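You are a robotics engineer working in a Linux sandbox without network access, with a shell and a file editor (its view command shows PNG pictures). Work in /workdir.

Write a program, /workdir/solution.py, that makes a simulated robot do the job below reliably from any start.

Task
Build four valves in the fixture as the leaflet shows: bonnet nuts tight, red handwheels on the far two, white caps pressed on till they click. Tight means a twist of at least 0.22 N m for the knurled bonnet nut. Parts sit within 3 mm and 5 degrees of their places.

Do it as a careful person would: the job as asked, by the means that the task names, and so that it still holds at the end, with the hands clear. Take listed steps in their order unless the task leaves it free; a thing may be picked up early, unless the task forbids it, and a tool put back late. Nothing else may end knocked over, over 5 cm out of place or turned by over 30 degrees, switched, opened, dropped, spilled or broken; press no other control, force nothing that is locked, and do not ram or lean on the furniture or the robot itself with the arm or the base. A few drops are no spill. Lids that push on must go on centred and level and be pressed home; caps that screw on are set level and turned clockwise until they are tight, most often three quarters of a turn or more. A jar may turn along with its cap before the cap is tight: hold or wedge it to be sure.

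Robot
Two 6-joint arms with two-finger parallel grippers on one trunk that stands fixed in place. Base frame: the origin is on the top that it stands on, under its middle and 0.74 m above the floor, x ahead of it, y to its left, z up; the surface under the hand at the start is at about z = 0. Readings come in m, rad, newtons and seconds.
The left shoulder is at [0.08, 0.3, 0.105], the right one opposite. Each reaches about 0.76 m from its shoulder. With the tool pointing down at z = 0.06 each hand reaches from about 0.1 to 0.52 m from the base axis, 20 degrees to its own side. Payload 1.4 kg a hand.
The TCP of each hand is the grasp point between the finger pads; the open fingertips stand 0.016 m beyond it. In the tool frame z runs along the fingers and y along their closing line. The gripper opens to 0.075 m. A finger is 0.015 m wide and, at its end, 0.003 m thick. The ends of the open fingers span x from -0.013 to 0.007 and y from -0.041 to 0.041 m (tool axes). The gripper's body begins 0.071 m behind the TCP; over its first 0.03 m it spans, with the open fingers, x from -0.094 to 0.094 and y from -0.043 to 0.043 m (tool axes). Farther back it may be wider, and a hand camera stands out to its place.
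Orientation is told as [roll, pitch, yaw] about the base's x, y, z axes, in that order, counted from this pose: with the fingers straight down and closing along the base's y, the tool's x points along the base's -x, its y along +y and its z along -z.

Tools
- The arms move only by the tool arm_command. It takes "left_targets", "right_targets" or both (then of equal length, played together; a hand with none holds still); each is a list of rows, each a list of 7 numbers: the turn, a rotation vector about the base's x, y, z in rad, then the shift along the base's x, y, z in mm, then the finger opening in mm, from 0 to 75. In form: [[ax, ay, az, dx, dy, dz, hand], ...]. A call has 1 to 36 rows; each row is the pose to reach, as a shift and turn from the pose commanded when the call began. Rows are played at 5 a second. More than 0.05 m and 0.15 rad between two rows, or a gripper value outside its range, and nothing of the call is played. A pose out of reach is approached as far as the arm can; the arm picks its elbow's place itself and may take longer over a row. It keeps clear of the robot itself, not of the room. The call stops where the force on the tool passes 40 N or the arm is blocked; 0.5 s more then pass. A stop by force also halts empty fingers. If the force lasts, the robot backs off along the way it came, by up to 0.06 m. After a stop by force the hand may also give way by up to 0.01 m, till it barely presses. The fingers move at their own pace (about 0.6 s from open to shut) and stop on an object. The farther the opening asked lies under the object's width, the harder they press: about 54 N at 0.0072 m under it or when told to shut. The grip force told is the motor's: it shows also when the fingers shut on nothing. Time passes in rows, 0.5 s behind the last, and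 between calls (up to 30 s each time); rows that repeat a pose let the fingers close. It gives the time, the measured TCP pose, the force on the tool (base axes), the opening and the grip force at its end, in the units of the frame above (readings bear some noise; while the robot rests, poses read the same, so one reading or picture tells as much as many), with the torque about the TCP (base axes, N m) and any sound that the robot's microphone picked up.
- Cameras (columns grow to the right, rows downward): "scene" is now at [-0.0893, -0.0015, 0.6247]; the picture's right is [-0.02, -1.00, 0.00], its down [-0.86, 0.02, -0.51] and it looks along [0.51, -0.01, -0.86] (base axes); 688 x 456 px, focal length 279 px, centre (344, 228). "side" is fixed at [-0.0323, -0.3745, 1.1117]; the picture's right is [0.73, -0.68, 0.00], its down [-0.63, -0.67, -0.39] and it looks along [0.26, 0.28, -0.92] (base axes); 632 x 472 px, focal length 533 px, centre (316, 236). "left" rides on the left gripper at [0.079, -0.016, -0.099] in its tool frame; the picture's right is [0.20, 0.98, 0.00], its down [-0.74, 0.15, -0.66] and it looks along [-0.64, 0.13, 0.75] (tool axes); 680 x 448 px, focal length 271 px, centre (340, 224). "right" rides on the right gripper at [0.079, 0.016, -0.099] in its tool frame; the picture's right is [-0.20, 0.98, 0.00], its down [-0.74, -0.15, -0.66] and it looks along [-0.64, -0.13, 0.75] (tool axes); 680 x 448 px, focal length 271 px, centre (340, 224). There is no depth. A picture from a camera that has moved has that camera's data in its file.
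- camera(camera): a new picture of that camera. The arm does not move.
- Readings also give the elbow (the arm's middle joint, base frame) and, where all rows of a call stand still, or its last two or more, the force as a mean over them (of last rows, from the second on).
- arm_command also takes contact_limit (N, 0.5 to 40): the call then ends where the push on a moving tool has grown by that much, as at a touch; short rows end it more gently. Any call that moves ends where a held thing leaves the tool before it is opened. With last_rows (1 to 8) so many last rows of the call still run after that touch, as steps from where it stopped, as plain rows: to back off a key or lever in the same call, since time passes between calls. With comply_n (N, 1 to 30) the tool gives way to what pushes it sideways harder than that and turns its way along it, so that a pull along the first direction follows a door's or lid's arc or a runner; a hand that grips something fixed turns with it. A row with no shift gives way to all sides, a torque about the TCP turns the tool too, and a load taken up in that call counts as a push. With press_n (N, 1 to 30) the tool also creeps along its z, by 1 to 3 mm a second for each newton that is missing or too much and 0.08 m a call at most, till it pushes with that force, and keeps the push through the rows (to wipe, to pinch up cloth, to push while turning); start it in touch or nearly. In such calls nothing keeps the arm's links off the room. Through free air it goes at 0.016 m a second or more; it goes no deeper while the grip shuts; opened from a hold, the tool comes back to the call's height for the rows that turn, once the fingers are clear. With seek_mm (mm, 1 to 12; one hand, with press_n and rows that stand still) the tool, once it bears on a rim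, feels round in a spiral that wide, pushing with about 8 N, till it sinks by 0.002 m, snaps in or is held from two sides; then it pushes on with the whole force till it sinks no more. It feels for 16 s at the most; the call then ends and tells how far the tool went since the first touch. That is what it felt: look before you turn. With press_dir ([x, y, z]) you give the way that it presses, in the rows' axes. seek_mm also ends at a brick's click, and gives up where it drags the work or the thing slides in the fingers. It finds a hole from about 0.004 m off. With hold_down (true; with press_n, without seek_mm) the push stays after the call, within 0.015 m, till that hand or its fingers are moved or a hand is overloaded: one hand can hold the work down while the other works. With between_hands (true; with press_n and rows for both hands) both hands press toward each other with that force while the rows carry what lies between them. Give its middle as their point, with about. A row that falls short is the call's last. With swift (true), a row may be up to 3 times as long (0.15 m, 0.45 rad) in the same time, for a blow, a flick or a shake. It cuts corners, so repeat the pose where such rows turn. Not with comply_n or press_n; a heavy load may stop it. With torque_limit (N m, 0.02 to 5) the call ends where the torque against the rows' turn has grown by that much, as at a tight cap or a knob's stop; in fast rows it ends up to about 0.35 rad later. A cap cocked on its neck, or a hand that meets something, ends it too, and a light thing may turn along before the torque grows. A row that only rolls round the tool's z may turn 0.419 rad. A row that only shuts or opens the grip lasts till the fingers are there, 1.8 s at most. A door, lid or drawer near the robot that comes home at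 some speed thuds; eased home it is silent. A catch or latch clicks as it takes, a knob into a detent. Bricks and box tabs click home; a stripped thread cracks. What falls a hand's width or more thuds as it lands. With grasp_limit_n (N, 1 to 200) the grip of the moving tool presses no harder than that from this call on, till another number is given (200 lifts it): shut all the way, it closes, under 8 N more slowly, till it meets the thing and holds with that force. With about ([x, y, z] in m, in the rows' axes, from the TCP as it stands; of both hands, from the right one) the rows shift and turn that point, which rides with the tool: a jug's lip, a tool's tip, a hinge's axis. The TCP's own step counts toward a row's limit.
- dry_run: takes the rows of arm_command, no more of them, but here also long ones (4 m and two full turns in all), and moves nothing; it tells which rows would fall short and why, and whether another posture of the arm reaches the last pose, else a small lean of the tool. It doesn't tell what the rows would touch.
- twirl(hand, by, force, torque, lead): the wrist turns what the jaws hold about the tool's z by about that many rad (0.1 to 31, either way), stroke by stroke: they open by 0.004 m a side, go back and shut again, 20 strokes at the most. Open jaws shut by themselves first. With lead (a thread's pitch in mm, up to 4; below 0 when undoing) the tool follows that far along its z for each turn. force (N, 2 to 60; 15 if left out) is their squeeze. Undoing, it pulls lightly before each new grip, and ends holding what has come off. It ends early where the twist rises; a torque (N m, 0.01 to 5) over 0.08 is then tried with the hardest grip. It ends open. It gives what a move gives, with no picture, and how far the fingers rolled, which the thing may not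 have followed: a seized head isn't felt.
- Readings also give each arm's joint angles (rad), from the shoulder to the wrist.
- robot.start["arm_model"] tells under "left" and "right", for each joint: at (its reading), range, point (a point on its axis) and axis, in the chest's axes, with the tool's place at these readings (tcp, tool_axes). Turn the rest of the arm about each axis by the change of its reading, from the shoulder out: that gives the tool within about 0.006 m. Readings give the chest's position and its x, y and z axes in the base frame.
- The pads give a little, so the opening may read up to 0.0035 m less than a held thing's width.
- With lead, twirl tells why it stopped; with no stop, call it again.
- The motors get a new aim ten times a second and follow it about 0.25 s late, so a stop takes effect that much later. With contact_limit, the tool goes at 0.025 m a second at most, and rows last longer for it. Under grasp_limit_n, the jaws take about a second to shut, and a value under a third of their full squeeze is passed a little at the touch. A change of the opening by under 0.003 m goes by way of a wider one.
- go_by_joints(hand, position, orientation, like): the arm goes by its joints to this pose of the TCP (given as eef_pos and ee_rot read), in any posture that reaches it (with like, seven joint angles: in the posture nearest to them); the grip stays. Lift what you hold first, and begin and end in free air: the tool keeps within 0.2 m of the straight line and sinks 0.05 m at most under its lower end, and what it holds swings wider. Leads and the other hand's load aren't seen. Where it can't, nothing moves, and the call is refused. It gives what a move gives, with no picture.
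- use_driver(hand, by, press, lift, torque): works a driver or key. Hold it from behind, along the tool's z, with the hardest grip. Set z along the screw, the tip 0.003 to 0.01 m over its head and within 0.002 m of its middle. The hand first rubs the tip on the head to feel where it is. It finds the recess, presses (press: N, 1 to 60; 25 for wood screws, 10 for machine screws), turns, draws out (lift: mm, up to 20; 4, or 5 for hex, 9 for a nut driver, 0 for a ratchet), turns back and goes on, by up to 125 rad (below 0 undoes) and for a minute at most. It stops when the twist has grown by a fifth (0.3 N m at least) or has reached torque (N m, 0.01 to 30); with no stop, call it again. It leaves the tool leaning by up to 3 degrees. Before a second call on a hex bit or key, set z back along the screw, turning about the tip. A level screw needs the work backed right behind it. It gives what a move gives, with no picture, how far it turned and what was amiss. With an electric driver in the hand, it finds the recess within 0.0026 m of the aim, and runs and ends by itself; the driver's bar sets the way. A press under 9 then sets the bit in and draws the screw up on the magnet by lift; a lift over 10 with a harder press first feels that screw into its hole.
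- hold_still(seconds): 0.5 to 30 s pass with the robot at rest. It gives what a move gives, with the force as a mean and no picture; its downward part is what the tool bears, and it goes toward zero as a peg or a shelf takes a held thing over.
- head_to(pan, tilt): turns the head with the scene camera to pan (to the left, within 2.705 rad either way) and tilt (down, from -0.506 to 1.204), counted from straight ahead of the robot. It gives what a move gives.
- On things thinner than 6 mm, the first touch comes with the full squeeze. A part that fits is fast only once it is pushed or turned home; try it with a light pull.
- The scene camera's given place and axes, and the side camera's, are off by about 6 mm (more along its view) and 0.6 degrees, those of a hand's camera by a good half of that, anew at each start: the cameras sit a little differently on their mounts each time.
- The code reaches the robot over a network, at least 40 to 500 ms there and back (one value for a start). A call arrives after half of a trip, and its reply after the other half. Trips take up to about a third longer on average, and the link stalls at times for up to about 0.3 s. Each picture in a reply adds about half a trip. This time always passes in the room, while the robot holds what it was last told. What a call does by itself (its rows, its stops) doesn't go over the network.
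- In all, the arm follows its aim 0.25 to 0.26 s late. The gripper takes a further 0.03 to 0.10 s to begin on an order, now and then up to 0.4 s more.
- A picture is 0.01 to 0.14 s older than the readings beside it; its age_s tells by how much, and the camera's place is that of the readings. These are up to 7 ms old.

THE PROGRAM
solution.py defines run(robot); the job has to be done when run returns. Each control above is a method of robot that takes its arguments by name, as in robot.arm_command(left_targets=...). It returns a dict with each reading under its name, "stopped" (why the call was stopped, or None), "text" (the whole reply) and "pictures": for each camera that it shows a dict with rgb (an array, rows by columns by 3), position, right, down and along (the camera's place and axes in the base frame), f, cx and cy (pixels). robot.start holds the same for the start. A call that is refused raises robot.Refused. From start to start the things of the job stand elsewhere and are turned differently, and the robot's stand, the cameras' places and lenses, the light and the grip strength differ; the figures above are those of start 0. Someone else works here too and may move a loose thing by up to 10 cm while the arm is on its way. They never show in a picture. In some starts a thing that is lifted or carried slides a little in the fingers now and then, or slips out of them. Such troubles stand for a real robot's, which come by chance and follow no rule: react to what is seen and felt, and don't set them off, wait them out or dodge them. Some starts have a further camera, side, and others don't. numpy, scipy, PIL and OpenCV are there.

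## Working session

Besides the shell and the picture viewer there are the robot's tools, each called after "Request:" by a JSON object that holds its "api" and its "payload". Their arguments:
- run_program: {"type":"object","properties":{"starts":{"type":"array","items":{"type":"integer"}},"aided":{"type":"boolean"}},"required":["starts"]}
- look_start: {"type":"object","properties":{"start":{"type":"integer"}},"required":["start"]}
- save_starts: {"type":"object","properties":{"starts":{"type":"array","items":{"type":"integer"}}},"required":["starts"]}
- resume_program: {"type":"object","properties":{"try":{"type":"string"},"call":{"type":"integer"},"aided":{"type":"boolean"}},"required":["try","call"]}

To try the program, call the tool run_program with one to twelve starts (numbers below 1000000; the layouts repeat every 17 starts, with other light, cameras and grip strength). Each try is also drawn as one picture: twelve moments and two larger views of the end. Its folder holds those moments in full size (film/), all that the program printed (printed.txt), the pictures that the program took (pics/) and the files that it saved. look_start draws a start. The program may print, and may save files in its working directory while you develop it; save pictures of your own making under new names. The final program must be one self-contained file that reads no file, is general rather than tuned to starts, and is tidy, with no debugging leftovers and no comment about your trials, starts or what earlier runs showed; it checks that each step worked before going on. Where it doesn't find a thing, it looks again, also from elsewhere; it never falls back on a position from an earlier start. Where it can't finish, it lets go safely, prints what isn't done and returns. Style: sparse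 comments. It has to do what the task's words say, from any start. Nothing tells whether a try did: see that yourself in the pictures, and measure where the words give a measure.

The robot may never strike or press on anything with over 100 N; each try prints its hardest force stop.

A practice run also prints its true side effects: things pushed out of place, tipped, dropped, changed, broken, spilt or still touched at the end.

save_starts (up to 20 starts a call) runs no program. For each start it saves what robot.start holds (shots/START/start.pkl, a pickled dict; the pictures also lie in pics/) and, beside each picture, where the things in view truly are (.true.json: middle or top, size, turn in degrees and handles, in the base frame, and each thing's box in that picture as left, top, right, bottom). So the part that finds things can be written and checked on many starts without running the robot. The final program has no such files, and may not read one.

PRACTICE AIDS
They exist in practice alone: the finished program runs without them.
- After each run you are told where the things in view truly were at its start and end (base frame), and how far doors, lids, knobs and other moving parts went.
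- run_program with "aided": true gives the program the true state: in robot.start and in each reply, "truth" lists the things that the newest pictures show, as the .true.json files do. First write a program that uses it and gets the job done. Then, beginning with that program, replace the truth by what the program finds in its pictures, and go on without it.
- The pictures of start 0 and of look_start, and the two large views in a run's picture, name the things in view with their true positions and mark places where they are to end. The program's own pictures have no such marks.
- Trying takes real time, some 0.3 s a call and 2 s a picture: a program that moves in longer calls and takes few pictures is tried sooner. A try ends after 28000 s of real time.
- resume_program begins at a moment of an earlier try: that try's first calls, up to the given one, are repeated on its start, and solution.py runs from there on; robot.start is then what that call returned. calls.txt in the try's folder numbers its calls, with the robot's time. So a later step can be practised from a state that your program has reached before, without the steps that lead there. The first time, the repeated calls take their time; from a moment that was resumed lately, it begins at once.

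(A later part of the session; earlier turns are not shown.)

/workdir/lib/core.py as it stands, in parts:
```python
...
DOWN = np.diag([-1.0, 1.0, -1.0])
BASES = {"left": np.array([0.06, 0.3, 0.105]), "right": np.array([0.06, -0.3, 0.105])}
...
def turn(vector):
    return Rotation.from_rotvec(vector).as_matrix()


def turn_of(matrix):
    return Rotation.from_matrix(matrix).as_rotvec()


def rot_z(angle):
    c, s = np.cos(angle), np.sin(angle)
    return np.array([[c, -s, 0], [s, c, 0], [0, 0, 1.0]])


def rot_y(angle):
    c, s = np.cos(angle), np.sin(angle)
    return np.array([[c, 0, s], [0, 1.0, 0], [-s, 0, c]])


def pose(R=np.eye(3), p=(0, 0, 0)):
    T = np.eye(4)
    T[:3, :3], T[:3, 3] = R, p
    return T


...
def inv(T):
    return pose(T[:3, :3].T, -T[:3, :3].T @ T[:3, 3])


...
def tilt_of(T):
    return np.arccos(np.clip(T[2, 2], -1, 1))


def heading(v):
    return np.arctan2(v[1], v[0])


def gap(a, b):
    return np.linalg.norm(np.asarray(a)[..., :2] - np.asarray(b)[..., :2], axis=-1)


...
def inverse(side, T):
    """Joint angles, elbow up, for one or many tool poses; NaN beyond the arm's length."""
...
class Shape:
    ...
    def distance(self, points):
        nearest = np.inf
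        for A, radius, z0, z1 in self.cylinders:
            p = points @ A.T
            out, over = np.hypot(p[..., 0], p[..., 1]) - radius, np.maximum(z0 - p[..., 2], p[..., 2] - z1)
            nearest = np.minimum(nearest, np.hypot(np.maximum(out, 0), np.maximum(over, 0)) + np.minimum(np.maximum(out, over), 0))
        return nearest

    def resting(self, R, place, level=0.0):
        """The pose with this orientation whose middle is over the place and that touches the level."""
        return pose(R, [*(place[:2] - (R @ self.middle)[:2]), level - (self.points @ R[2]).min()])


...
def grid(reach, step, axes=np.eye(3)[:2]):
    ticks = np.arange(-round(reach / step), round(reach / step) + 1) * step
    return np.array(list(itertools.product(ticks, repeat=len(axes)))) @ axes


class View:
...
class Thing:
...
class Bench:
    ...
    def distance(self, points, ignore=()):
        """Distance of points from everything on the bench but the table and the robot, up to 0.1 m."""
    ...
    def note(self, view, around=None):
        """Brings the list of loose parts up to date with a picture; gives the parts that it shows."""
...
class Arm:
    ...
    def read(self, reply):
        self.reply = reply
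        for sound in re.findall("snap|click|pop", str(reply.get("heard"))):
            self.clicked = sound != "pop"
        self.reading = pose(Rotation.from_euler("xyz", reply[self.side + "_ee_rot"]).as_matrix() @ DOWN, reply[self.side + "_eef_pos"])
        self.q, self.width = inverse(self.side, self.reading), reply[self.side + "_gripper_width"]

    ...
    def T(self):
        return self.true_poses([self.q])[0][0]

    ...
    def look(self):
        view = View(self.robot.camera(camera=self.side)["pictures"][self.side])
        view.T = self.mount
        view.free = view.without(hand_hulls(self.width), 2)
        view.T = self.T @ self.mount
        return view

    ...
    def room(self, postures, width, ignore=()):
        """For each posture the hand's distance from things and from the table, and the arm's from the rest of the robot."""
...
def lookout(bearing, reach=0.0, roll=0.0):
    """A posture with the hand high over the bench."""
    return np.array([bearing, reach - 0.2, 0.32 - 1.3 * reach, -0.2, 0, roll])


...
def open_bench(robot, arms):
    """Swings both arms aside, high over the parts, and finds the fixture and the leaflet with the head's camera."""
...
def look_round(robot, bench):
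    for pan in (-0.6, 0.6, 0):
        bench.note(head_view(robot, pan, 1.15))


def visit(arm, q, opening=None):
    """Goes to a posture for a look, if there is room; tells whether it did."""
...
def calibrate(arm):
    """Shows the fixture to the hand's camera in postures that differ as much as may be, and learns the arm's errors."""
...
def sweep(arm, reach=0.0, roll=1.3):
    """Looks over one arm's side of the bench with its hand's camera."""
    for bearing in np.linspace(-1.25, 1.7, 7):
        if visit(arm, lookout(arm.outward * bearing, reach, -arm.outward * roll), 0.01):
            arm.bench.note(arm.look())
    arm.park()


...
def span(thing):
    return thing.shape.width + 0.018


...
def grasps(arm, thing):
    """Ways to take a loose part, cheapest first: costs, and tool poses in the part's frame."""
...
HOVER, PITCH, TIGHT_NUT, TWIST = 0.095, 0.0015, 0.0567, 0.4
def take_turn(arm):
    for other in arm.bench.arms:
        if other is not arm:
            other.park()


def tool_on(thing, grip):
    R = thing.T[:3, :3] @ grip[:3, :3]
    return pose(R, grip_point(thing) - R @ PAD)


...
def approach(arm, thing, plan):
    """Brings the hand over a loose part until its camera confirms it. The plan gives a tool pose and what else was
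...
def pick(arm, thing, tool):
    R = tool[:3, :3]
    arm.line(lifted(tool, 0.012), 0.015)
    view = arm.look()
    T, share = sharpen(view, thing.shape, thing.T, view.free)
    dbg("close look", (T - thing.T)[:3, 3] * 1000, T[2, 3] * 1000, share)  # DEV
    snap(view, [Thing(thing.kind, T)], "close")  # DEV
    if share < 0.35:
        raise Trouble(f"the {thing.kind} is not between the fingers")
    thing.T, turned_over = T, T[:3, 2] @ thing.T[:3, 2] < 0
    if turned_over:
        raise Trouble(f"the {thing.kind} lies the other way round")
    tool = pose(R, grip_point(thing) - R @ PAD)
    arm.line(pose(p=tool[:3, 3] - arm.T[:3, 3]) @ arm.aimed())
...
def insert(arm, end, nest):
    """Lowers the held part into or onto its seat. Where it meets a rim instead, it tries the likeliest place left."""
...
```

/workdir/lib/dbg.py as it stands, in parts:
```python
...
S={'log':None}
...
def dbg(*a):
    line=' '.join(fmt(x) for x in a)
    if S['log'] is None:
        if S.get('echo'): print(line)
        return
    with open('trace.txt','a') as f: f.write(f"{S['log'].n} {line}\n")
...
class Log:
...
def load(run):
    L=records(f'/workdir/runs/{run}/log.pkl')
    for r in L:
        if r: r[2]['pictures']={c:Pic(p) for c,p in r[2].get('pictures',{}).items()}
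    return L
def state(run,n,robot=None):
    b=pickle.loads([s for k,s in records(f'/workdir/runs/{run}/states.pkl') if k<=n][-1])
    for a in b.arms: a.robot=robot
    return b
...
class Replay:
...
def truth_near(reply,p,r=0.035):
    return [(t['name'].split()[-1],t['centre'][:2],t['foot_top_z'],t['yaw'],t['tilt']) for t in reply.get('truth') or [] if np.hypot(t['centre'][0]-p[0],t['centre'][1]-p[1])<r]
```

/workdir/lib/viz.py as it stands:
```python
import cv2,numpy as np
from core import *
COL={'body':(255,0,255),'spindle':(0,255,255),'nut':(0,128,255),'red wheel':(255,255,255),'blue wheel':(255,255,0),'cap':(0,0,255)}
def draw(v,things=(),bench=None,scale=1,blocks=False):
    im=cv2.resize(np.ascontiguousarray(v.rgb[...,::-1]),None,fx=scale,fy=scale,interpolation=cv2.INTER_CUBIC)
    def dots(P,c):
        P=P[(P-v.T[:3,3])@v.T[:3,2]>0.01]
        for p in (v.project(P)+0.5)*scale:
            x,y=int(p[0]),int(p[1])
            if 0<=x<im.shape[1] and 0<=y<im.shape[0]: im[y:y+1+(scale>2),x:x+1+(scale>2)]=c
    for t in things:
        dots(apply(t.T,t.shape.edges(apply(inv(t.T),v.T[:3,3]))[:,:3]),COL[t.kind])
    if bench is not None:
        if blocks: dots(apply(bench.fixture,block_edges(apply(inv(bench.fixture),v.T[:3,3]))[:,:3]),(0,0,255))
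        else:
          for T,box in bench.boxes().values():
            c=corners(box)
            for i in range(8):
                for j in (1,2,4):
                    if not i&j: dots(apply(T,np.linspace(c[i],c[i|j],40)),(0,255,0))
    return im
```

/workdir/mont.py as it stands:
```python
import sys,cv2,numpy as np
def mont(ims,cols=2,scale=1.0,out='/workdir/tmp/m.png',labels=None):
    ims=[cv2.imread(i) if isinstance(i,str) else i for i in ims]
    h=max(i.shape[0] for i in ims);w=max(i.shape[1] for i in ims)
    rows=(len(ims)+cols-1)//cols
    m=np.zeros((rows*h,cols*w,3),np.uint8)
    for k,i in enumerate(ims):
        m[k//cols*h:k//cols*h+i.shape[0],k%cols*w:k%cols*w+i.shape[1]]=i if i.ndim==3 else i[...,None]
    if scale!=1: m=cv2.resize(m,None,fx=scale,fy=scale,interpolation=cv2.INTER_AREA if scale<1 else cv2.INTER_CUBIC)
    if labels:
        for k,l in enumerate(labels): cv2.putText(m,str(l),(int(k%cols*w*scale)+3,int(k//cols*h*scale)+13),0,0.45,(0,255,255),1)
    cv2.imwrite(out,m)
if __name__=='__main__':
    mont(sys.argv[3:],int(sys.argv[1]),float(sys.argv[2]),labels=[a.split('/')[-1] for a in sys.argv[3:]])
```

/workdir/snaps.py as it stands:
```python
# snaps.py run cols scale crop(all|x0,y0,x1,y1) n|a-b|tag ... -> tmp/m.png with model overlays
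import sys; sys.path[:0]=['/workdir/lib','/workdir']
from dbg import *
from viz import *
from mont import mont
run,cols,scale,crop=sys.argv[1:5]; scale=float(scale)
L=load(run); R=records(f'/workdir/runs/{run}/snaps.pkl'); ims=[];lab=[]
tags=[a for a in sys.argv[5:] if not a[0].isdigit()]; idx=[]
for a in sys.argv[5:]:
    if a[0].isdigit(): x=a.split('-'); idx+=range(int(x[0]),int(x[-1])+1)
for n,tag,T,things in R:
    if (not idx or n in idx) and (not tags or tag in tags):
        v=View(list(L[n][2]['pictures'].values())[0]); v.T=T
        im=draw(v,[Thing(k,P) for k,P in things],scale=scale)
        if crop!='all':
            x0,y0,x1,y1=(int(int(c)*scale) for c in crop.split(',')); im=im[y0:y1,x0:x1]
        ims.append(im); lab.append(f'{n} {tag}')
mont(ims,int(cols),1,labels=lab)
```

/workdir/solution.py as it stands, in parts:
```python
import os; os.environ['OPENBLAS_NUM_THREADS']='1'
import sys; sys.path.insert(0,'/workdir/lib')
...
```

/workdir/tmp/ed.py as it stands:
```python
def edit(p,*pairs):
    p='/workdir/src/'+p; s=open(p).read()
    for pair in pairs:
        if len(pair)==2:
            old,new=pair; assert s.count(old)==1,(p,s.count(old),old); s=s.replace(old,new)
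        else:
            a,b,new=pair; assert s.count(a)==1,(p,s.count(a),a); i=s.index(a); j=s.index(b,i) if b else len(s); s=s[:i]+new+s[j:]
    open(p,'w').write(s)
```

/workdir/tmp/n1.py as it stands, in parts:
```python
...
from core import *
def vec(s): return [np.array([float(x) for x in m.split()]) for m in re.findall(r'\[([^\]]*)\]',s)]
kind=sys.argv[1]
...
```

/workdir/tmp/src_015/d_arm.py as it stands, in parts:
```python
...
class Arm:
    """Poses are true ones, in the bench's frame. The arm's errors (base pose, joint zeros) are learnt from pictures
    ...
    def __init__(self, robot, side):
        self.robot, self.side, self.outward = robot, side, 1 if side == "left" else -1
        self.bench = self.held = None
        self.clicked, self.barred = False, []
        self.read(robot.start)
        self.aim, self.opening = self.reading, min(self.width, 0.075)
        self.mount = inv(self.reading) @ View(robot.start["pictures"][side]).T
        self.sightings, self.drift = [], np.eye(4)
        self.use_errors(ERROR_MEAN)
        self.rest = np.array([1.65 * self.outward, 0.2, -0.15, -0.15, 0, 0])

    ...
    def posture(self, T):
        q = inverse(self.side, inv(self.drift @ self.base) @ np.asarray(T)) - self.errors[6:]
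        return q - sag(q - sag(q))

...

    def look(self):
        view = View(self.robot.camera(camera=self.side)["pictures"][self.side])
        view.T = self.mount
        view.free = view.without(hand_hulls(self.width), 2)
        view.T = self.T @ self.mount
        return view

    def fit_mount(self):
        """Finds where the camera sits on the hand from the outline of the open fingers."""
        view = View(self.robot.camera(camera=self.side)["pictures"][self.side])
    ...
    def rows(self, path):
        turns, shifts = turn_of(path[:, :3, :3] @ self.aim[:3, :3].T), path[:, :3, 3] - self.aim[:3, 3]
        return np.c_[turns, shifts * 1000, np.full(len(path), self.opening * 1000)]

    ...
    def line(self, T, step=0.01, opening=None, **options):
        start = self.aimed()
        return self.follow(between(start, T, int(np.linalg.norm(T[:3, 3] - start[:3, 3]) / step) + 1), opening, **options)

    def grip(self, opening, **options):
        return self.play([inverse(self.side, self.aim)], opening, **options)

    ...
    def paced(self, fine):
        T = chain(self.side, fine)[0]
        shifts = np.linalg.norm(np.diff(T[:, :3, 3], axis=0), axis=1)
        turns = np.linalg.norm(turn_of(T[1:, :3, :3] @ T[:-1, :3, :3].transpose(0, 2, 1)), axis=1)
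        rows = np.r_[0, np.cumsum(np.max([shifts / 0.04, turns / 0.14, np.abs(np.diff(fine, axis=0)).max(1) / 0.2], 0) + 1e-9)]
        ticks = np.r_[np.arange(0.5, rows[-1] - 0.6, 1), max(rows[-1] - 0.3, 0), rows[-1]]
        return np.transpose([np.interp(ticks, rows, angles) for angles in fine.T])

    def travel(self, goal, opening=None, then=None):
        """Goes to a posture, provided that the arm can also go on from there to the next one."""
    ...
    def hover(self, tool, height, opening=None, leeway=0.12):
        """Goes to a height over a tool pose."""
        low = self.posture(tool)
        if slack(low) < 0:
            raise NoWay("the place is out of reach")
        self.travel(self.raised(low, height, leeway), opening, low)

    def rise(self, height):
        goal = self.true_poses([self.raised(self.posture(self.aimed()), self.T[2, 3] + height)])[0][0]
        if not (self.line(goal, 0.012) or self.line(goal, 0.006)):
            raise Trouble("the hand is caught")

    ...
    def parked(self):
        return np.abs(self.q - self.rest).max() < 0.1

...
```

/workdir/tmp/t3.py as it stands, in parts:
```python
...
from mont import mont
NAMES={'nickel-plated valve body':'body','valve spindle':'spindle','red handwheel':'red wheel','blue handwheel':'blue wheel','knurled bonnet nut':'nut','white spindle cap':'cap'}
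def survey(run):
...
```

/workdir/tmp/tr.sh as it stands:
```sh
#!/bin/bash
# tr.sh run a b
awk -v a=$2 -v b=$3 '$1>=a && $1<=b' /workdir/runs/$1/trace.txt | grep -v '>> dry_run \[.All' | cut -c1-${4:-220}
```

View /workdir/tmp/m.png

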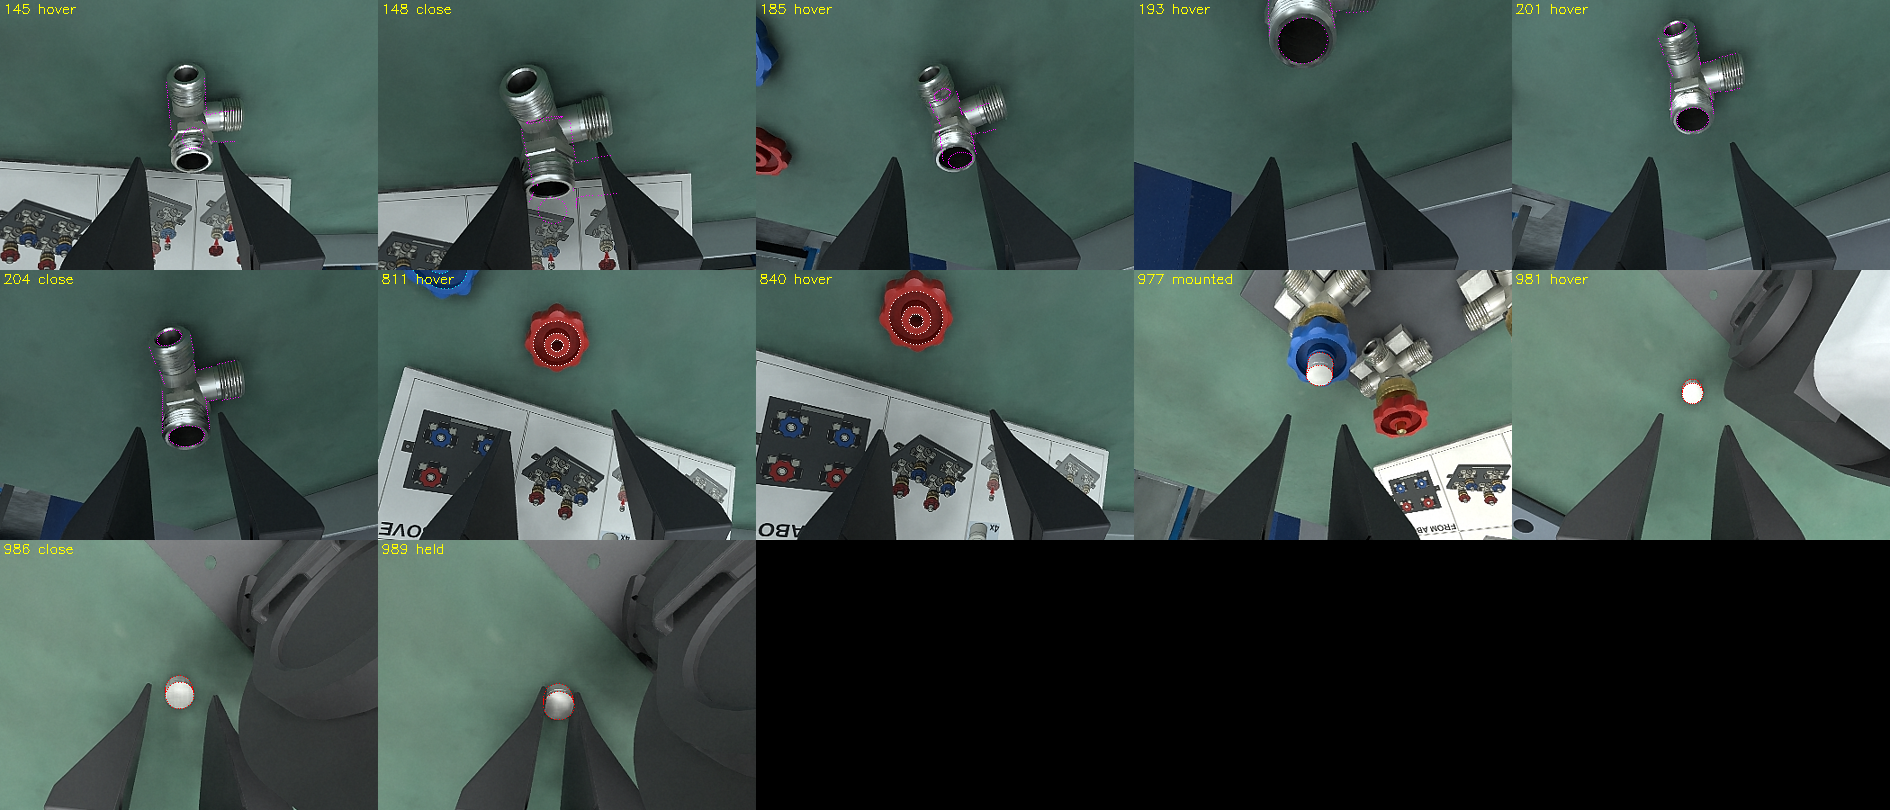

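```bash
cd /workdir; cat > tmp/c5.py <<'E'
import sys; sys.path[:0]=['/workdir/lib','/workdir']
from dbg import *
from core import *
L=load(sys.argv[1]); last={}; D=[]
print(L[811][2].keys(), L[811][2]['text'][:300])
st=L[0][2]
def rd(o,s): return pose(Rotation.from_euler("xyz", o[s + "_ee_rot"]).as_matrix() @ DOWN, o[s + "_eef_pos"])
def cam(p): return pose(np.array([p["right"], p["down"], p["along"]]).T,p['position'])
M={s:inv(rd(st,s))@cam(st['pictures'][s]) for s in BASES}
for n,(name,kw,o) in enumerate(L):
    if name=='arm_command': last=o
    if name=='camera' and kw['camera']!='scene':
        s=kw['camera']; d=(cam(o['pictures'][s])@inv(M[s])-rd(last,s))[:3,3]*1000; D.append(np.linalg.norm(d))
        if D[-1]>0.8: print(n,d)
print(np.percentile(D,[50,90,99,100]))
for n in (810,811,839,840): print(n,L[n][0],L[n][2].get('right_joint angles'),truth_near(L[n][2],(0.5,-0.16)))
E
python3 tmp/c5.py 015_start0; tmp/tr.sh 015_start0 800 812
```

```text
dict_keys(['stopped', 'text', 'taken', 'truth', 'pictures']) taken
6 [ 0.458  0.752 -0.562]
55 [ 0.043 -1.909 -0.109]
59 [ 0.872 -0.57  -0.172]
61 [ 0.769 -0.838 -0.187]
77 [ 0.441  0.361 -0.626]
91 [ 0.205 -0.847 -0.333]
98 [ 0.648 -0.485 -0.277]
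114 [0.765 0.301 0.128]
117 [ 0.484 -0.373  0.668]
121 [ 0.604 -1.    -0.468]
127 [ 0.719 -0.724 -0.332]
143 [ 0.485  0.785 -0.423]
145 [-2.304 -1.231 -3.915]
152 [ 0.238 -0.838 -0.165]
154 [ 0.222  0.102 -1.879]
159 [-0.437 -0.044 -0.727]
166 [ 0.621 -0.581 -0.499]
176 [ 1.24  -1.09  -0.167]
185 [-1.162  1.406 -4.073]
189 [-0.476 -1.87  -0.735]
191 [ 0.577  0.739 -0.824]
193 [ 0.214  0.428 -1.244]
199 [0.716 1.121 0.254]
225 [ 0.314 -1.007 -0.433]
228 [ 0.085 -0.917 -0.357]
231 [ 0.509 -0.74  -0.445]
248 [-0.357 -0.92  -1.822]
251 [ 1.512 -1.326 -0.145]
254 [ 0.365 -0.79   0.204]
257 [ 0.421 -0.79  -0.444]
313 [-0.725  0.331 -0.772]
371 [ 0.309 -0.095  1.522]
425 [ 0.336 -0.857 -0.041]
721 [ 0.669 -1.447 -0.327]
724 [ 0.757 -0.426 -0.528]
770 [ 0.778 -1.315  0.007]
817 [ 0.779 -0.589 -0.308]
822 [ 0.821  0.654 -0.107]
825 [ 1.067  0.062 -0.132]
828 [ 0.21  -0.522 -0.793]
849 [ 0.322 -0.869 -0.224]
853 [ 0.634 -0.658 -1.485]
876 [ 0.158 -0.588 -0.646]
882 [-0.248 -0.053 -1.013]
896 [ 0.808  0.5   -0.226]
899 [ 0.606  0.288 -0.447]
916 [-1.073  0.446  0.662]
937 [-0.885 -0.353 -0.031]
957 [ 0.065  1.053 -1.396]
967 [-1.012 -0.642 -0.554]
986 [-0.603 -0.771 -0.216]
1005 [ 0.623 -0.624  0.11 ]
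1012 [ 0.262 -0.891 -0.319]
1024 [-1.178  0.612  0.724]
[0.534 1.327 2.909 4.707]
810 arm_command [0.297, 0.707, 0.0, 0.956, 1.197, 1.494, -0.19] [('handwheel', [0.504, -0.164], [0.0, 0.014], -139.0, 0)]
811 camera None [('handwheel', [0.504, -0.164], [0.0, 0.014], -139.0, 0)]
839 arm_command [0.307, 0.684, 0.0, 0.997, 1.075, 1.471, -0.176] [('handwheel', [0.504, -0.164], [0.0, 0.014], -139.0, 0)]
840 camera None [('handwheel', [0.504, -0.164], [0.0, 0.014], -139.0, 0)]
803 tighten 0.05 0.16 0.10 [-0.05 -1.44 -0.19] 0.20
804 tighten 0.10 0.31 0.10 [-0.08 -1.44 -0.48] 0.16
805 tighten 0.15 0.45 0.10 [-0.03 -1.53 -0.50] 0.13
806 tighten 0.20 0.54 0.10 [0.26 -1.67 -0.45] 0.10
806 stroke 30 23.33 True 35.40 [0.26 -1.67 -0.42] 0.54
809 sight [-1.26 0.98 0.03]
809 mounted nut 0 [0.11 -0.53 -0.53] 0.00 0.69 69
809 FETCH right red wheel [508.1 -161.3 9.2]
811 hover red wheel True red wheel [508.1 -161.3 9.2] [-10.2 -1.9 -6.8] 1.21 0.00
811 TROUBLE no way to get at the red wheel
```

```bash
cd /workdir; cat > tmp/c5.py <<'E'
import sys; sys.path[:0]=['/workdir/lib','/workdir']
from dbg import *
from core import *
import core
L=load(sys.argv[1]); last={}; D={s:[] for s in BASES}
st=L[0][2]
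def rd(o,s): return pose(Rotation.from_euler("xyz", o[s + "_ee_rot"]).as_matrix() @ DOWN, o[s + "_eef_pos"])
def cam(p): return pose(np.array([p["right"], p["down"], p["along"]]).T,p['position'])
M={s:inv(rd(st,s))@cam(st['pictures'][s]) for s in BASES}
print({k:v for k,v in st['pictures']['left'].items() if k!='rgb'}, st['left_eef_pos'],st['left_ee_rot'])
for n,(name,kw,o) in enumerate(L):
    if name=='arm_command': last=o
    if name=='camera' and kw['camera']!='scene':
        s=kw['camera']; E=inv(rd(last,s))@cam(o['pictures'][s])@inv(M[s]); D[s].append(np.r_[E[:3,3],turn_of(E[:3,:3])]*1000)
for s in D: print(s,np.percentile(D[s],[5,25,50,75,95],axis=0).round(2))
if sys.argv[1]=='015_start0':
    b=state('015_start0',809,Replay(L,810)); a=b.arms[1]; a.drift=np.eye(4); a.read(L[810][2]); v=a.look()
    old=core.refit
    def rf(view,shape,T,*x):
        r=old(view,shape,T,*x); print(T[:3,3],tilt_of(T),'->',r[0][:3,3],r[1:]); return r
    core.refit=rf
    print([(t.kind,t.middle) for t in b.note(v,np.array([.508,-.161,0]))])
E
python3 tmp/c5.py 015_start0; python3 tmp/c5.py 015_start1
```

```text
{'position': array([0.319, 0.281, 0.206]), 'right': array([-0.205,  0.979,  0.001]), 'down': array([0.758, 0.158, 0.633]), 'along': array([ 0.62 ,  0.131, -0.774]), 'f': 270.7, 'cx': 340.0, 'cy': 224.0, 'age_s': 0.046} [0.3951, 0.2968, 0.1039] [-0.005, 0.032, 0.002]
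left [[-0.24 -0.41 -0.31 -1.74  0.12 -2.17]
 [-0.02 -0.25 -0.05 -0.6   0.82 -0.64]
 [ 0.08 -0.01  0.13 -0.02  1.31 -0.04]
 [ 0.25  0.16  0.2   0.54  1.76  0.32]
 [ 0.65  0.27  0.59  1.63  2.74  2.08]]
right [[-0.26 -0.87 -0.31 -0.45 -0.66 -1.84]
 [ 0.04 -0.35 -0.06  0.31  0.37 -0.41]
 [ 0.25 -0.12  0.16  1.06  0.9   0.16]
 [ 0.59  0.27  0.33  1.66  1.43  0.88]
 [ 1.26  0.76  0.96  2.94  2.53  2.05]]
[ 0.496 -0.164  0.   ] 0.0 -> [ 0.498 -0.163 -0.005] (np.float64(0.9711538461538461), np.float64(43.8))
[ 0.496 -0.164  0.014] 3.141592653589793 -> [ 0.496 -0.164  0.013] (np.float64(1.0), np.float64(10.799999999999999))
[ 0.472 -0.241  0.   ] 0.0 -> [ 0.466 -0.244 -0.002] (np.float64(0.98), np.float64(21.499999999999996))
[ 0.472 -0.241  0.014] 3.141592653589793 -> [ 0.466 -0.243  0.013] (np.float64(0.55), np.float64(4.949999999999999))
[('red wheel', array([ 0.498, -0.163,  0.002])), ('blue wheel', array([ 0.466, -0.244,  0.005]))]
{'position': array([0.32 , 0.281, 0.215]), 'right': array([-0.201,  0.98 ,  0.002]), 'down': array([0.761, 0.155, 0.629]), 'along': array([ 0.616,  0.128, -0.777]), 'f': 270.7, 'cx': 340.0, 'cy': 224.0, 'age_s': 0.118} [0.3949, 0.2966, 0.1128] [-0.005, 0.035, 0.0]
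left [[-0.14 -0.43 -0.12 -0.6  -1.29 -1.48]
 [ 0.07 -0.24  0.06  0.08 -0.77 -1.  ]
 [ 0.18 -0.04  0.17  0.6  -0.17 -0.49]
 [ 0.29  0.05  0.29  1.09  0.39 -0.03]
 [ 0.51  0.22  0.47  1.52  0.96  1.05]]
right [[-0.56 -0.68 -0.49 -2.67 -1.19 -1.51]
 [-0.32 -0.13 -0.33 -1.71 -0.36 -1.11]
 [-0.11  0.04 -0.22 -0.83 -0.06 -0.54]
 [ 0.05  0.21 -0.08 -0.01  0.42  0.23]
 [ 0.33  0.53  0.13  0.57  0.97  0.69]]
```

```bash
cd /workdir; cat > tmp/c6.py <<'E'
import sys,re,glob; sys.path[:0]=['/workdir/lib','/workdir']
from dbg import *
from core import *
L=load('015_start0')
for n in (808,810,839):
    print(L[n][2]['text'][:1000].replace('\n',' | ')[300:]); print(np.array(L[n][1]['right_targets'])[-4:])
print(L[811][2]['pictures']['right']['age_s'])
b=state('015_start0',809,Replay(L,810)); a=b.arms[1]; print('drift',a.drift); a.drift=np.eye(4); a.read(L[810][2]); print(a.room([a.q],a.width),a.q,b.leaflet)
a.read(L[839][2]); print(a.room([a.q],a.width),a.q)
# all hover->close corrections
for f in sorted(glob.glob('runs/015_*/trace.txt')):
    for l in open(f):
        if 'close look' in l:
            v=np.array(re.findall(r'\[([^\]]*)\]',l)[0].split(),float)
            if np.linalg.norm(v)>3: print(f[5:16],l.strip())
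        if ' sight [' in l:
            v=np.array(re.findall(r'\[([^\]]*)\]',l)[0].split(),float)
            if np.linalg.norm(v)>3: print(f[5:16],l.strip())
E
python3 tmp/c6.py; python3 snaps.py 015_start0 2 1 all 811 840
```

```text
[0.0541, 0.3733, 0.364] | right_eef_pos: [0.3621, 0.0158, 0.1288] | right_ee_rot: [0.028, -0.196, 0.899] | right_ft_force: [3.0, 3.4, 1.4] | right_torque: [0.01, -0.03, 0.01] | right_gripper_width: 0.0504 | right_grasp_force: 0.0 | right_joint angles: [0.799, 0.705, 0.0, 0.838, 1.407, 1.524, -0.098] | right_elbow: [0.1931, -0.1632, 0.306] | right joints allow a turn about the tool's z of: [2.094, -1.92] | chest position: [0.0, -0.0002, 0.1051] | chest axes: [[1.0, 0.0, 0.0], [0.0, 1.0, 0.0], [0.0, 0.0, 1.0]] | head pan, tilt: [0.0, 1.148]
[[ 0.    -0.    -0.     0.165 -0.198 19.911 50.   ]
 [ 0.    -0.    -0.     0.246 -0.299 29.872 50.   ]
 [ 0.    -0.    -0.     0.325 -0.402 39.837 50.   ]
 [ 0.    -0.    -0.     0.401 -0.507 49.806 50.   ]]
.0541, 0.3733, 0.364] | right_eef_pos: [0.5046, -0.1598, 0.1] | right_ee_rot: [0.021, -0.289, 0.494] | right_ft_force: [8.6, 2.2, 4.1] | right_torque: [-0.02, 0.08, -0.04] | right_gripper_width: 0.0633 | right_grasp_force: 0.0 | right_joint angles: [0.297, 0.707, 0.0, 0.956, 1.197, 1.494, -0.19] | right_elbow: [0.243, -0.2439, 0.3062] | right joints allow a turn about the tool's z of: [2.269, -1.92] | chest position: [0.0, -0.0002, 0.1051] | chest axes: [[1.0, 0.0, 0.0], [0.0, 1.0, 0.0], [0.0, 0.0, 1.0]] | head pan, tilt: [0.0, 1.148]
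[[   0.064   -0.081   -0.401  141.267 -175.891   24.173   63.   ]
 [   0.064   -0.081   -0.401  143.847 -174.972    0.649   63.   ]
 [   0.064   -0.08    -0.401  141.992 -175.419  -20.247   63.   ]
 [   0.064   -0.08    -0.401  140.399 -175.86   -28.182   63.   ]]
0541, 0.3733, 0.364] | right_eef_pos: [0.5221, -0.1442, 0.1034] | right_ee_rot: [0.026, -0.398, 0.498] | right_ft_force: [-10.3, -1.5, -3.6] | right_torque: [-0.02, -0.1, -0.07] | right_gripper_width: 0.0633 | right_grasp_force: 0.1 | right_joint angles: [0.307, 0.684, 0.0, 0.997, 1.075, 1.471, -0.176] | right_elbow: [0.238, -0.244, 0.31] | right joints allow a turn about the tool's z of: [2.269, -1.92] | chest position: [0.0, -0.0002, 0.1051] | chest axes: [[1.0, 0.0, 0.0], [0.0, 1.0, 0.0], [0.0, 0.0, 1.0]] | head pan, tilt: [0.0, 1.148]
[[  0.031  -0.062   0.006  93.952 -18.09  -27.904  63.   ]
 [  0.038  -0.089   0.008 128.773 -32.027 -41.749  63.   ]
 [  0.042  -0.108   0.01  150.77  -43.176 -51.651  63.   ]
 [  0.043  -0.117   0.01  160.379 -48.676 -56.291  63.   ]]
0.037
drift [[1. 0. 0. 0.]
 [0. 1. 0. 0.]
 [0. 0. 1. 0.]
 [0. 0. 0. 1.]]
(array([0.058]), array([0.079]), array([0.174])) [ 0.296  0.709 -0.619 -0.37   0.077  0.19 ] [[ 0.848  0.107  0.52   0.583]
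 [-0.091  0.994 -0.056 -0.067]
 [-0.523  0.     0.853  0.   ]
 [ 0.     0.     0.     1.   ]]
(array([0.058]), array([0.08]), array([0.174])) [ 0.307  0.685 -0.574 -0.497  0.099  0.177]
015_start0/ 148 close look [-7.4 -6.5 0.4] 38.63 0.35
015_start0/ 159 close look [-4.9 -2.5 1.8] 15.30 0.82
015_start0/ 483 close look [-2.62 1.24 1.53] 2.48 0.70
015_start10 472 close look [2.00 2.25 -0.99] 7.45 0.61
015_start12 275 sight [2.23 2.23 -1.47]
015_start12 331 close look [-1.7 -0.5 16.9] 19.74 0.60
015_start12 700 close look [2.4 0.2 17.5] 21.00 0.57
015_start12 713 close look [-1.7 1.1 17.6] 20.14 0.77
015_start12 737 close look [2.3 -0.2 17.7] 21.38 0.61
015_start12 750 close look [-2.8 1.5 18.3] 20.16 0.75
015_start12 772 close look [1.5 0.1 17.0] 20.63 0.60
015_start16 77 close look [-1.59 -0.26 2.57] 14.16 0.75
015_start16 869 close look [2.25 0.70 2.37] 3.10 0.93
015_start4/ 140 close look [1.3 -6.4 -1.1] 14.43 0.29
015_start5/ 930 close look [-3.6 14.0 -0.0] 8.59 0.00
015_start7/ 718 sight [-2.67 1.47 -0.52]
015_start7/ 765 sight [2.78 -0.28 1.23]
015_start9/ 537 close look [-1.15 -2.13 1.81] 1.93 0.71
```

View /workdir/tmp/m.png

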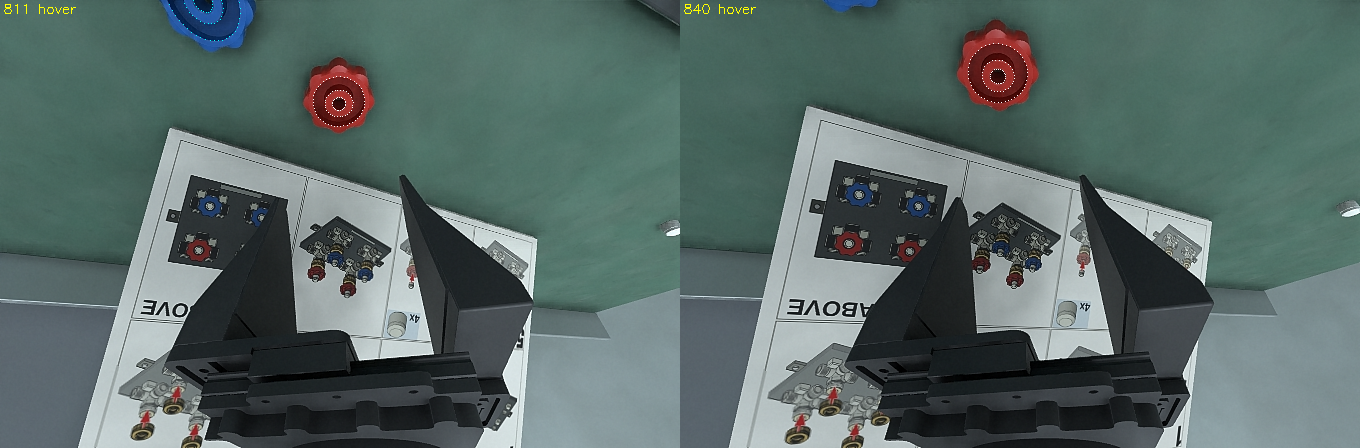

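```bash
cd /workdir
cat > tmp/c7.py <<'E'
import sys,re,glob; sys.path[:0]=['/workdir/lib','/workdir']
from dbg import *
from core import *
for run,ns,p in (('015_start4',(202,),(0.09,0.453)),('015_start10',(253,),(0.16,0.0)),('015_start12',(696,),(0.148,-.107)),('015_start3',(230,),(0.136,.178))):
    L=load(run)
    for n in ns:
        print(len(L[n][2]['truth']),[t for t in L[n][2]['truth'] if gap(t['centre'],p)<0.03])
for run,n,s in (('015_start0',82,'right'),('015_start4',108,'left'),('015_start4',127,'left'),('015_start10',151,'right'),('015_start12',320,'left'),('015_start12',274,'left')):
    L=load(run); m=n
    while not (L[m][0]=='camera'): m-=1
    print(run,n,'grip at',L[m-1][2][s+'_eef_pos'],L[m-1][2]['clock'],L[m-1][2][s+'_grasp_force'],'stop at',L[n][2][s+'_eef_pos'],L[n][2]['clock'],L[n][2][s+'_gripper_width'],L[n][2].get('heard'),len(L[n][1][s+'_targets']))
E
python3 tmp/c7.py; grep -l "slipped" runs/01[0-3]*/printed.txt
```

```text
16 [{'name': 'nickel-plated valve body', 'centre': [0.09, 0.453, 0.018], 'size': [0.076, 0.051, 0.051], 'yaw': -5.0, 'tilt': 122, 'foot_top_z': [-0.034, 0.069]}]
16 [{'name': 'nickel-plated valve body', 'centre': [0.164, -0.006, 0.026], 'size': [0.076, 0.051, 0.051], 'yaw': -128.0, 'tilt': 82, 'foot_top_z': [-0.003, 0.055]}]
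16 [{'name': 'knurled bonnet nut', 'centre': [0.148, -0.107, 0.009], 'size': [0.037, 0.037, 0.018], 'yaw': 107.0, 'tilt': 180, 'foot_top_z': [0.0, 0.018]}]
16 [{'name': 'valve spindle', 'centre': [0.136, 0.178, 0.015], 'size': [0.026, 0.026, 0.064], 'yaw': -115.0, 'tilt': 78, 'foot_top_z': [-0.01, 0.039]}]
015_start0 82 grip at [0.5596, -0.4175, 0.0594] 127.8 53.7 stop at [0.5159, -0.2621, 0.1514] 131.7 0.0 None 16
015_start4 108 grip at [0.0795, 0.4572, 0.0544] 144.8 58.1 stop at [0.0789, 0.4556, 0.0823] 146.3 0.0 None 3
015_start4 127 grip at [0.0811, 0.4523, 0.0531] 169.3 58.2 stop at [0.1907, 0.403, 0.1218] 173.3 0.0 None 13
015_start10 151 grip at [0.1531, -0.4026, 0.0558] 210.0 51.9 stop at [0.1716, -0.3976, 0.1567] 213.9 0.0 None 32
015_start12 320 grip at [0.1254, -0.0767, 0.0229] 403.7 54.7 stop at [0.27, 0.1043, 0.1462] 408.1 0.0 None 10
015_start12 274 grip at [0.5665, 0.2785, 0.0451] 353.9 54.9 stop at [0.3763, 0.0079, 0.1198] 358.4 0.0069 None 12
runs/013_start4/printed.txt
```

```bash
cd /workdir; cat > /tmp/e.py <<'E'
import sys; sys.path.insert(0,'/workdir/tmp')
from ed import edit
edit('d_arm.py',
('''        self.mount = inv(self.reading) @ View(robot.start["pictures"][side]).T
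''','''        self.mount = self.told_mount = inv(self.reading) @ View(robot.start["pictures"][side]).T
'''),
('''    def look(self):
        view = View(self.robot.camera(camera=self.side)["pictures"][self.side])
''','''    def look(self):
        """A picture from the hand's camera, taken once the arm has come to rest."""
        for _ in range(4):
            view = View(self.robot.camera(camera=self.side)["pictures"][self.side])
            reading = view.T @ inv(self.told_mount)
            if np.linalg.norm((reading - self.reading)[:3, 3]) < 0.0009:
                break
            self.reading, self.q = reading, inverse(self.side, reading)
'''),
('''        ticks = np.r_[np.arange(0.5, rows[-1] - 0.6, 1), max(rows[-1] - 0.3, 0), rows[-1]]
''','''        ticks = np.r_[np.arange(0.5, rows[-1] - 1.3, 1), np.maximum(rows[-1] - [1.0, 0.45, 0.12, 0], 0)]
'''))
E
python3 /tmp/e.py; python3 build.py
cat > tmp/stub_drops.py <<'E'
import os; os.environ['OPENBLAS_NUM_THREADS']='1'
import sys; sys.path.insert(0,'/workdir/lib')
from dbg import *
from core import *
NAMES={'nickel-plated valve body':'body','valve spindle':'spindle','red handwheel':'red wheel','blue handwheel':'blue wheel','knurled bonnet nut':'nut','white spindle cap':'cap'}
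class Spy(Log):
    def __getattr__(s,name):
        f=Log.__getattr__(s,name)
        def call(**kw):
            o=f(**kw)
            if name=='camera': s.truth=o['truth']
            return o
        return call
def keep(robot,arm,view,kind,p,tag):
    t=min((t for t in robot.truth if NAMES.get(t['name'])==kind),key=lambda t:gap(t['centre'],p),default=None)
    with open('drops.pkl','ab') as f: pickle.dump((robot.n,tag,kind,t,view.T,np.packbits(view.free),view.free.shape,pickle.dumps(arm.bench)),f)
@guarded
def run(robot):
    S['cap']=520
    robot=Spy(robot); rng=np.random.default_rng(int(robot.start['left_eef_pos'][2]*1e4)+int(robot.start['right_eef_pos'][2]*1e6))
    arms=[Arm(robot,s) for s in BASES]
    bench=open_bench(robot,arms); look_round(robot,bench)
    for a in arms: calibrate(a); sweep(a)
    done=[]
    for k,kind in enumerate(['body','body','body','nut','red wheel','cap','spindle','nut','blue wheel','cap','spindle','blue wheel','nut','body','cap']):
      try:
        opts=[]
        for t in bench.loose:
            if t.kind==kind and t.upright and t.merit>0.4 and all(gap(t.middle,p)>0.04 for p in done):
                for a in arms:
                    c,g=grasps(a,t)
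                    if len(c): opts.append((c[0]+3*a.parked(),a,t))
        if not opts: continue
        _,arm,thing=min(opts,key=lambda o:o[0]); take_turn(arm)
        def plan():
            c,g=grasps(arm,thing); return (tool_on(thing,g[0]) if len(c) else None,)
        tool,=approach(arm,thing,plan); pick(arm,thing,tool)
        spots=grid(0.6,0.02)+[0.3,0,0.01]; spots=spots[(gap(spots,BASES[arm.side])<0.38)&(gap(spots,BASES[arm.side])>0.24)&(spots[:,0]>0.1)]
        spot=spots[(bench.distance(spots)+rng.random(len(spots))*0.005).argmax()]
        if k>=13: spot=bench.fixture[:3,3]+np.r_[rng.uniform(-.06,.06,2),0]
        b=heading(spot-BASES[arm.side]); d=rot_z(rng.uniform(0,6.3))[:,0]
        R=rot_z(b)@turn([rng.uniform(-1.1,1.1)*(rng.random()<0.6 and k<13),0,0])@rot_y(-0.25-0.5*rng.random()*(k<13))@DOWN
        arm.travel(arm.posture(pose(R,[*(spot-0.07*d)[:2],0.125])))
        arm.held=None
        arm.line(pose(R,[*(spot+0.04*d)[:2],0.125]),0.03,0.075)
        others=[t.middle for t in bench.loose if t.kind==kind]+done
        p=None
        for roll in (1.3,-1.3):
            if visit(arm,lookout(b,0.1,roll)):
                v=arm.look()
                c=[t for t in robot.truth if NAMES.get(t['name'])==kind and all(gap(t['centre'],o)>0.025 for o in others)]
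                if c and p is None:
                    t=min(c,key=lambda t:gap(t['centre'],spot)); p=np.array(t['centre']); dbg('DROP',kind,spot,t)
                keep(robot,arm,v,kind,spot if p is None else p,'high')
        if p is None or gap(p,spot)>0.3: dbg('LOST',kind,spot); p=spot
        done.append(p); b=heading(p-BASES[arm.side])
        for j,yaw in enumerate((rng.uniform(-1.6,-0.5),rng.uniform(0.5,1.6),rng.uniform(-0.4,0.4))):
            R=rot_z(b)@rot_y(-0.15)@rot_z(yaw)@rot_y(rng.uniform(-0.5,0.6)*(j<2))@DOWN
            tool=pose(R,[*(p[:2]+rng.normal(0,0.004,2)),p[2]+(0.045 if kind in('body','spindle') else 0.03)])
            with contextlib.suppress(NoWay):
                arm.hover(tool,HOVER,span(thing)); keep(robot,arm,arm.look(),kind,p,'hover')
                if j==2 and kind not in('body','spindle') and k<13 and np.min(arm.room([arm.posture(tool)],arm.width))>0.005:
                    arm.line(tool); keep(robot,arm,arm.look(),kind,p,'close'); arm.rise(0.06)
        bench.loose.append(Thing(kind,thing.shape.resting(np.eye(3),p)))
      except Trouble as e:
        dbg('TROUBLE',e); arm.held=None; arm.grip(0.075); arm.rise(0.06)
E
cp tmp/stub_drops.py solution.py; python3 -c "import solution"
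```

```text
(no output)
```

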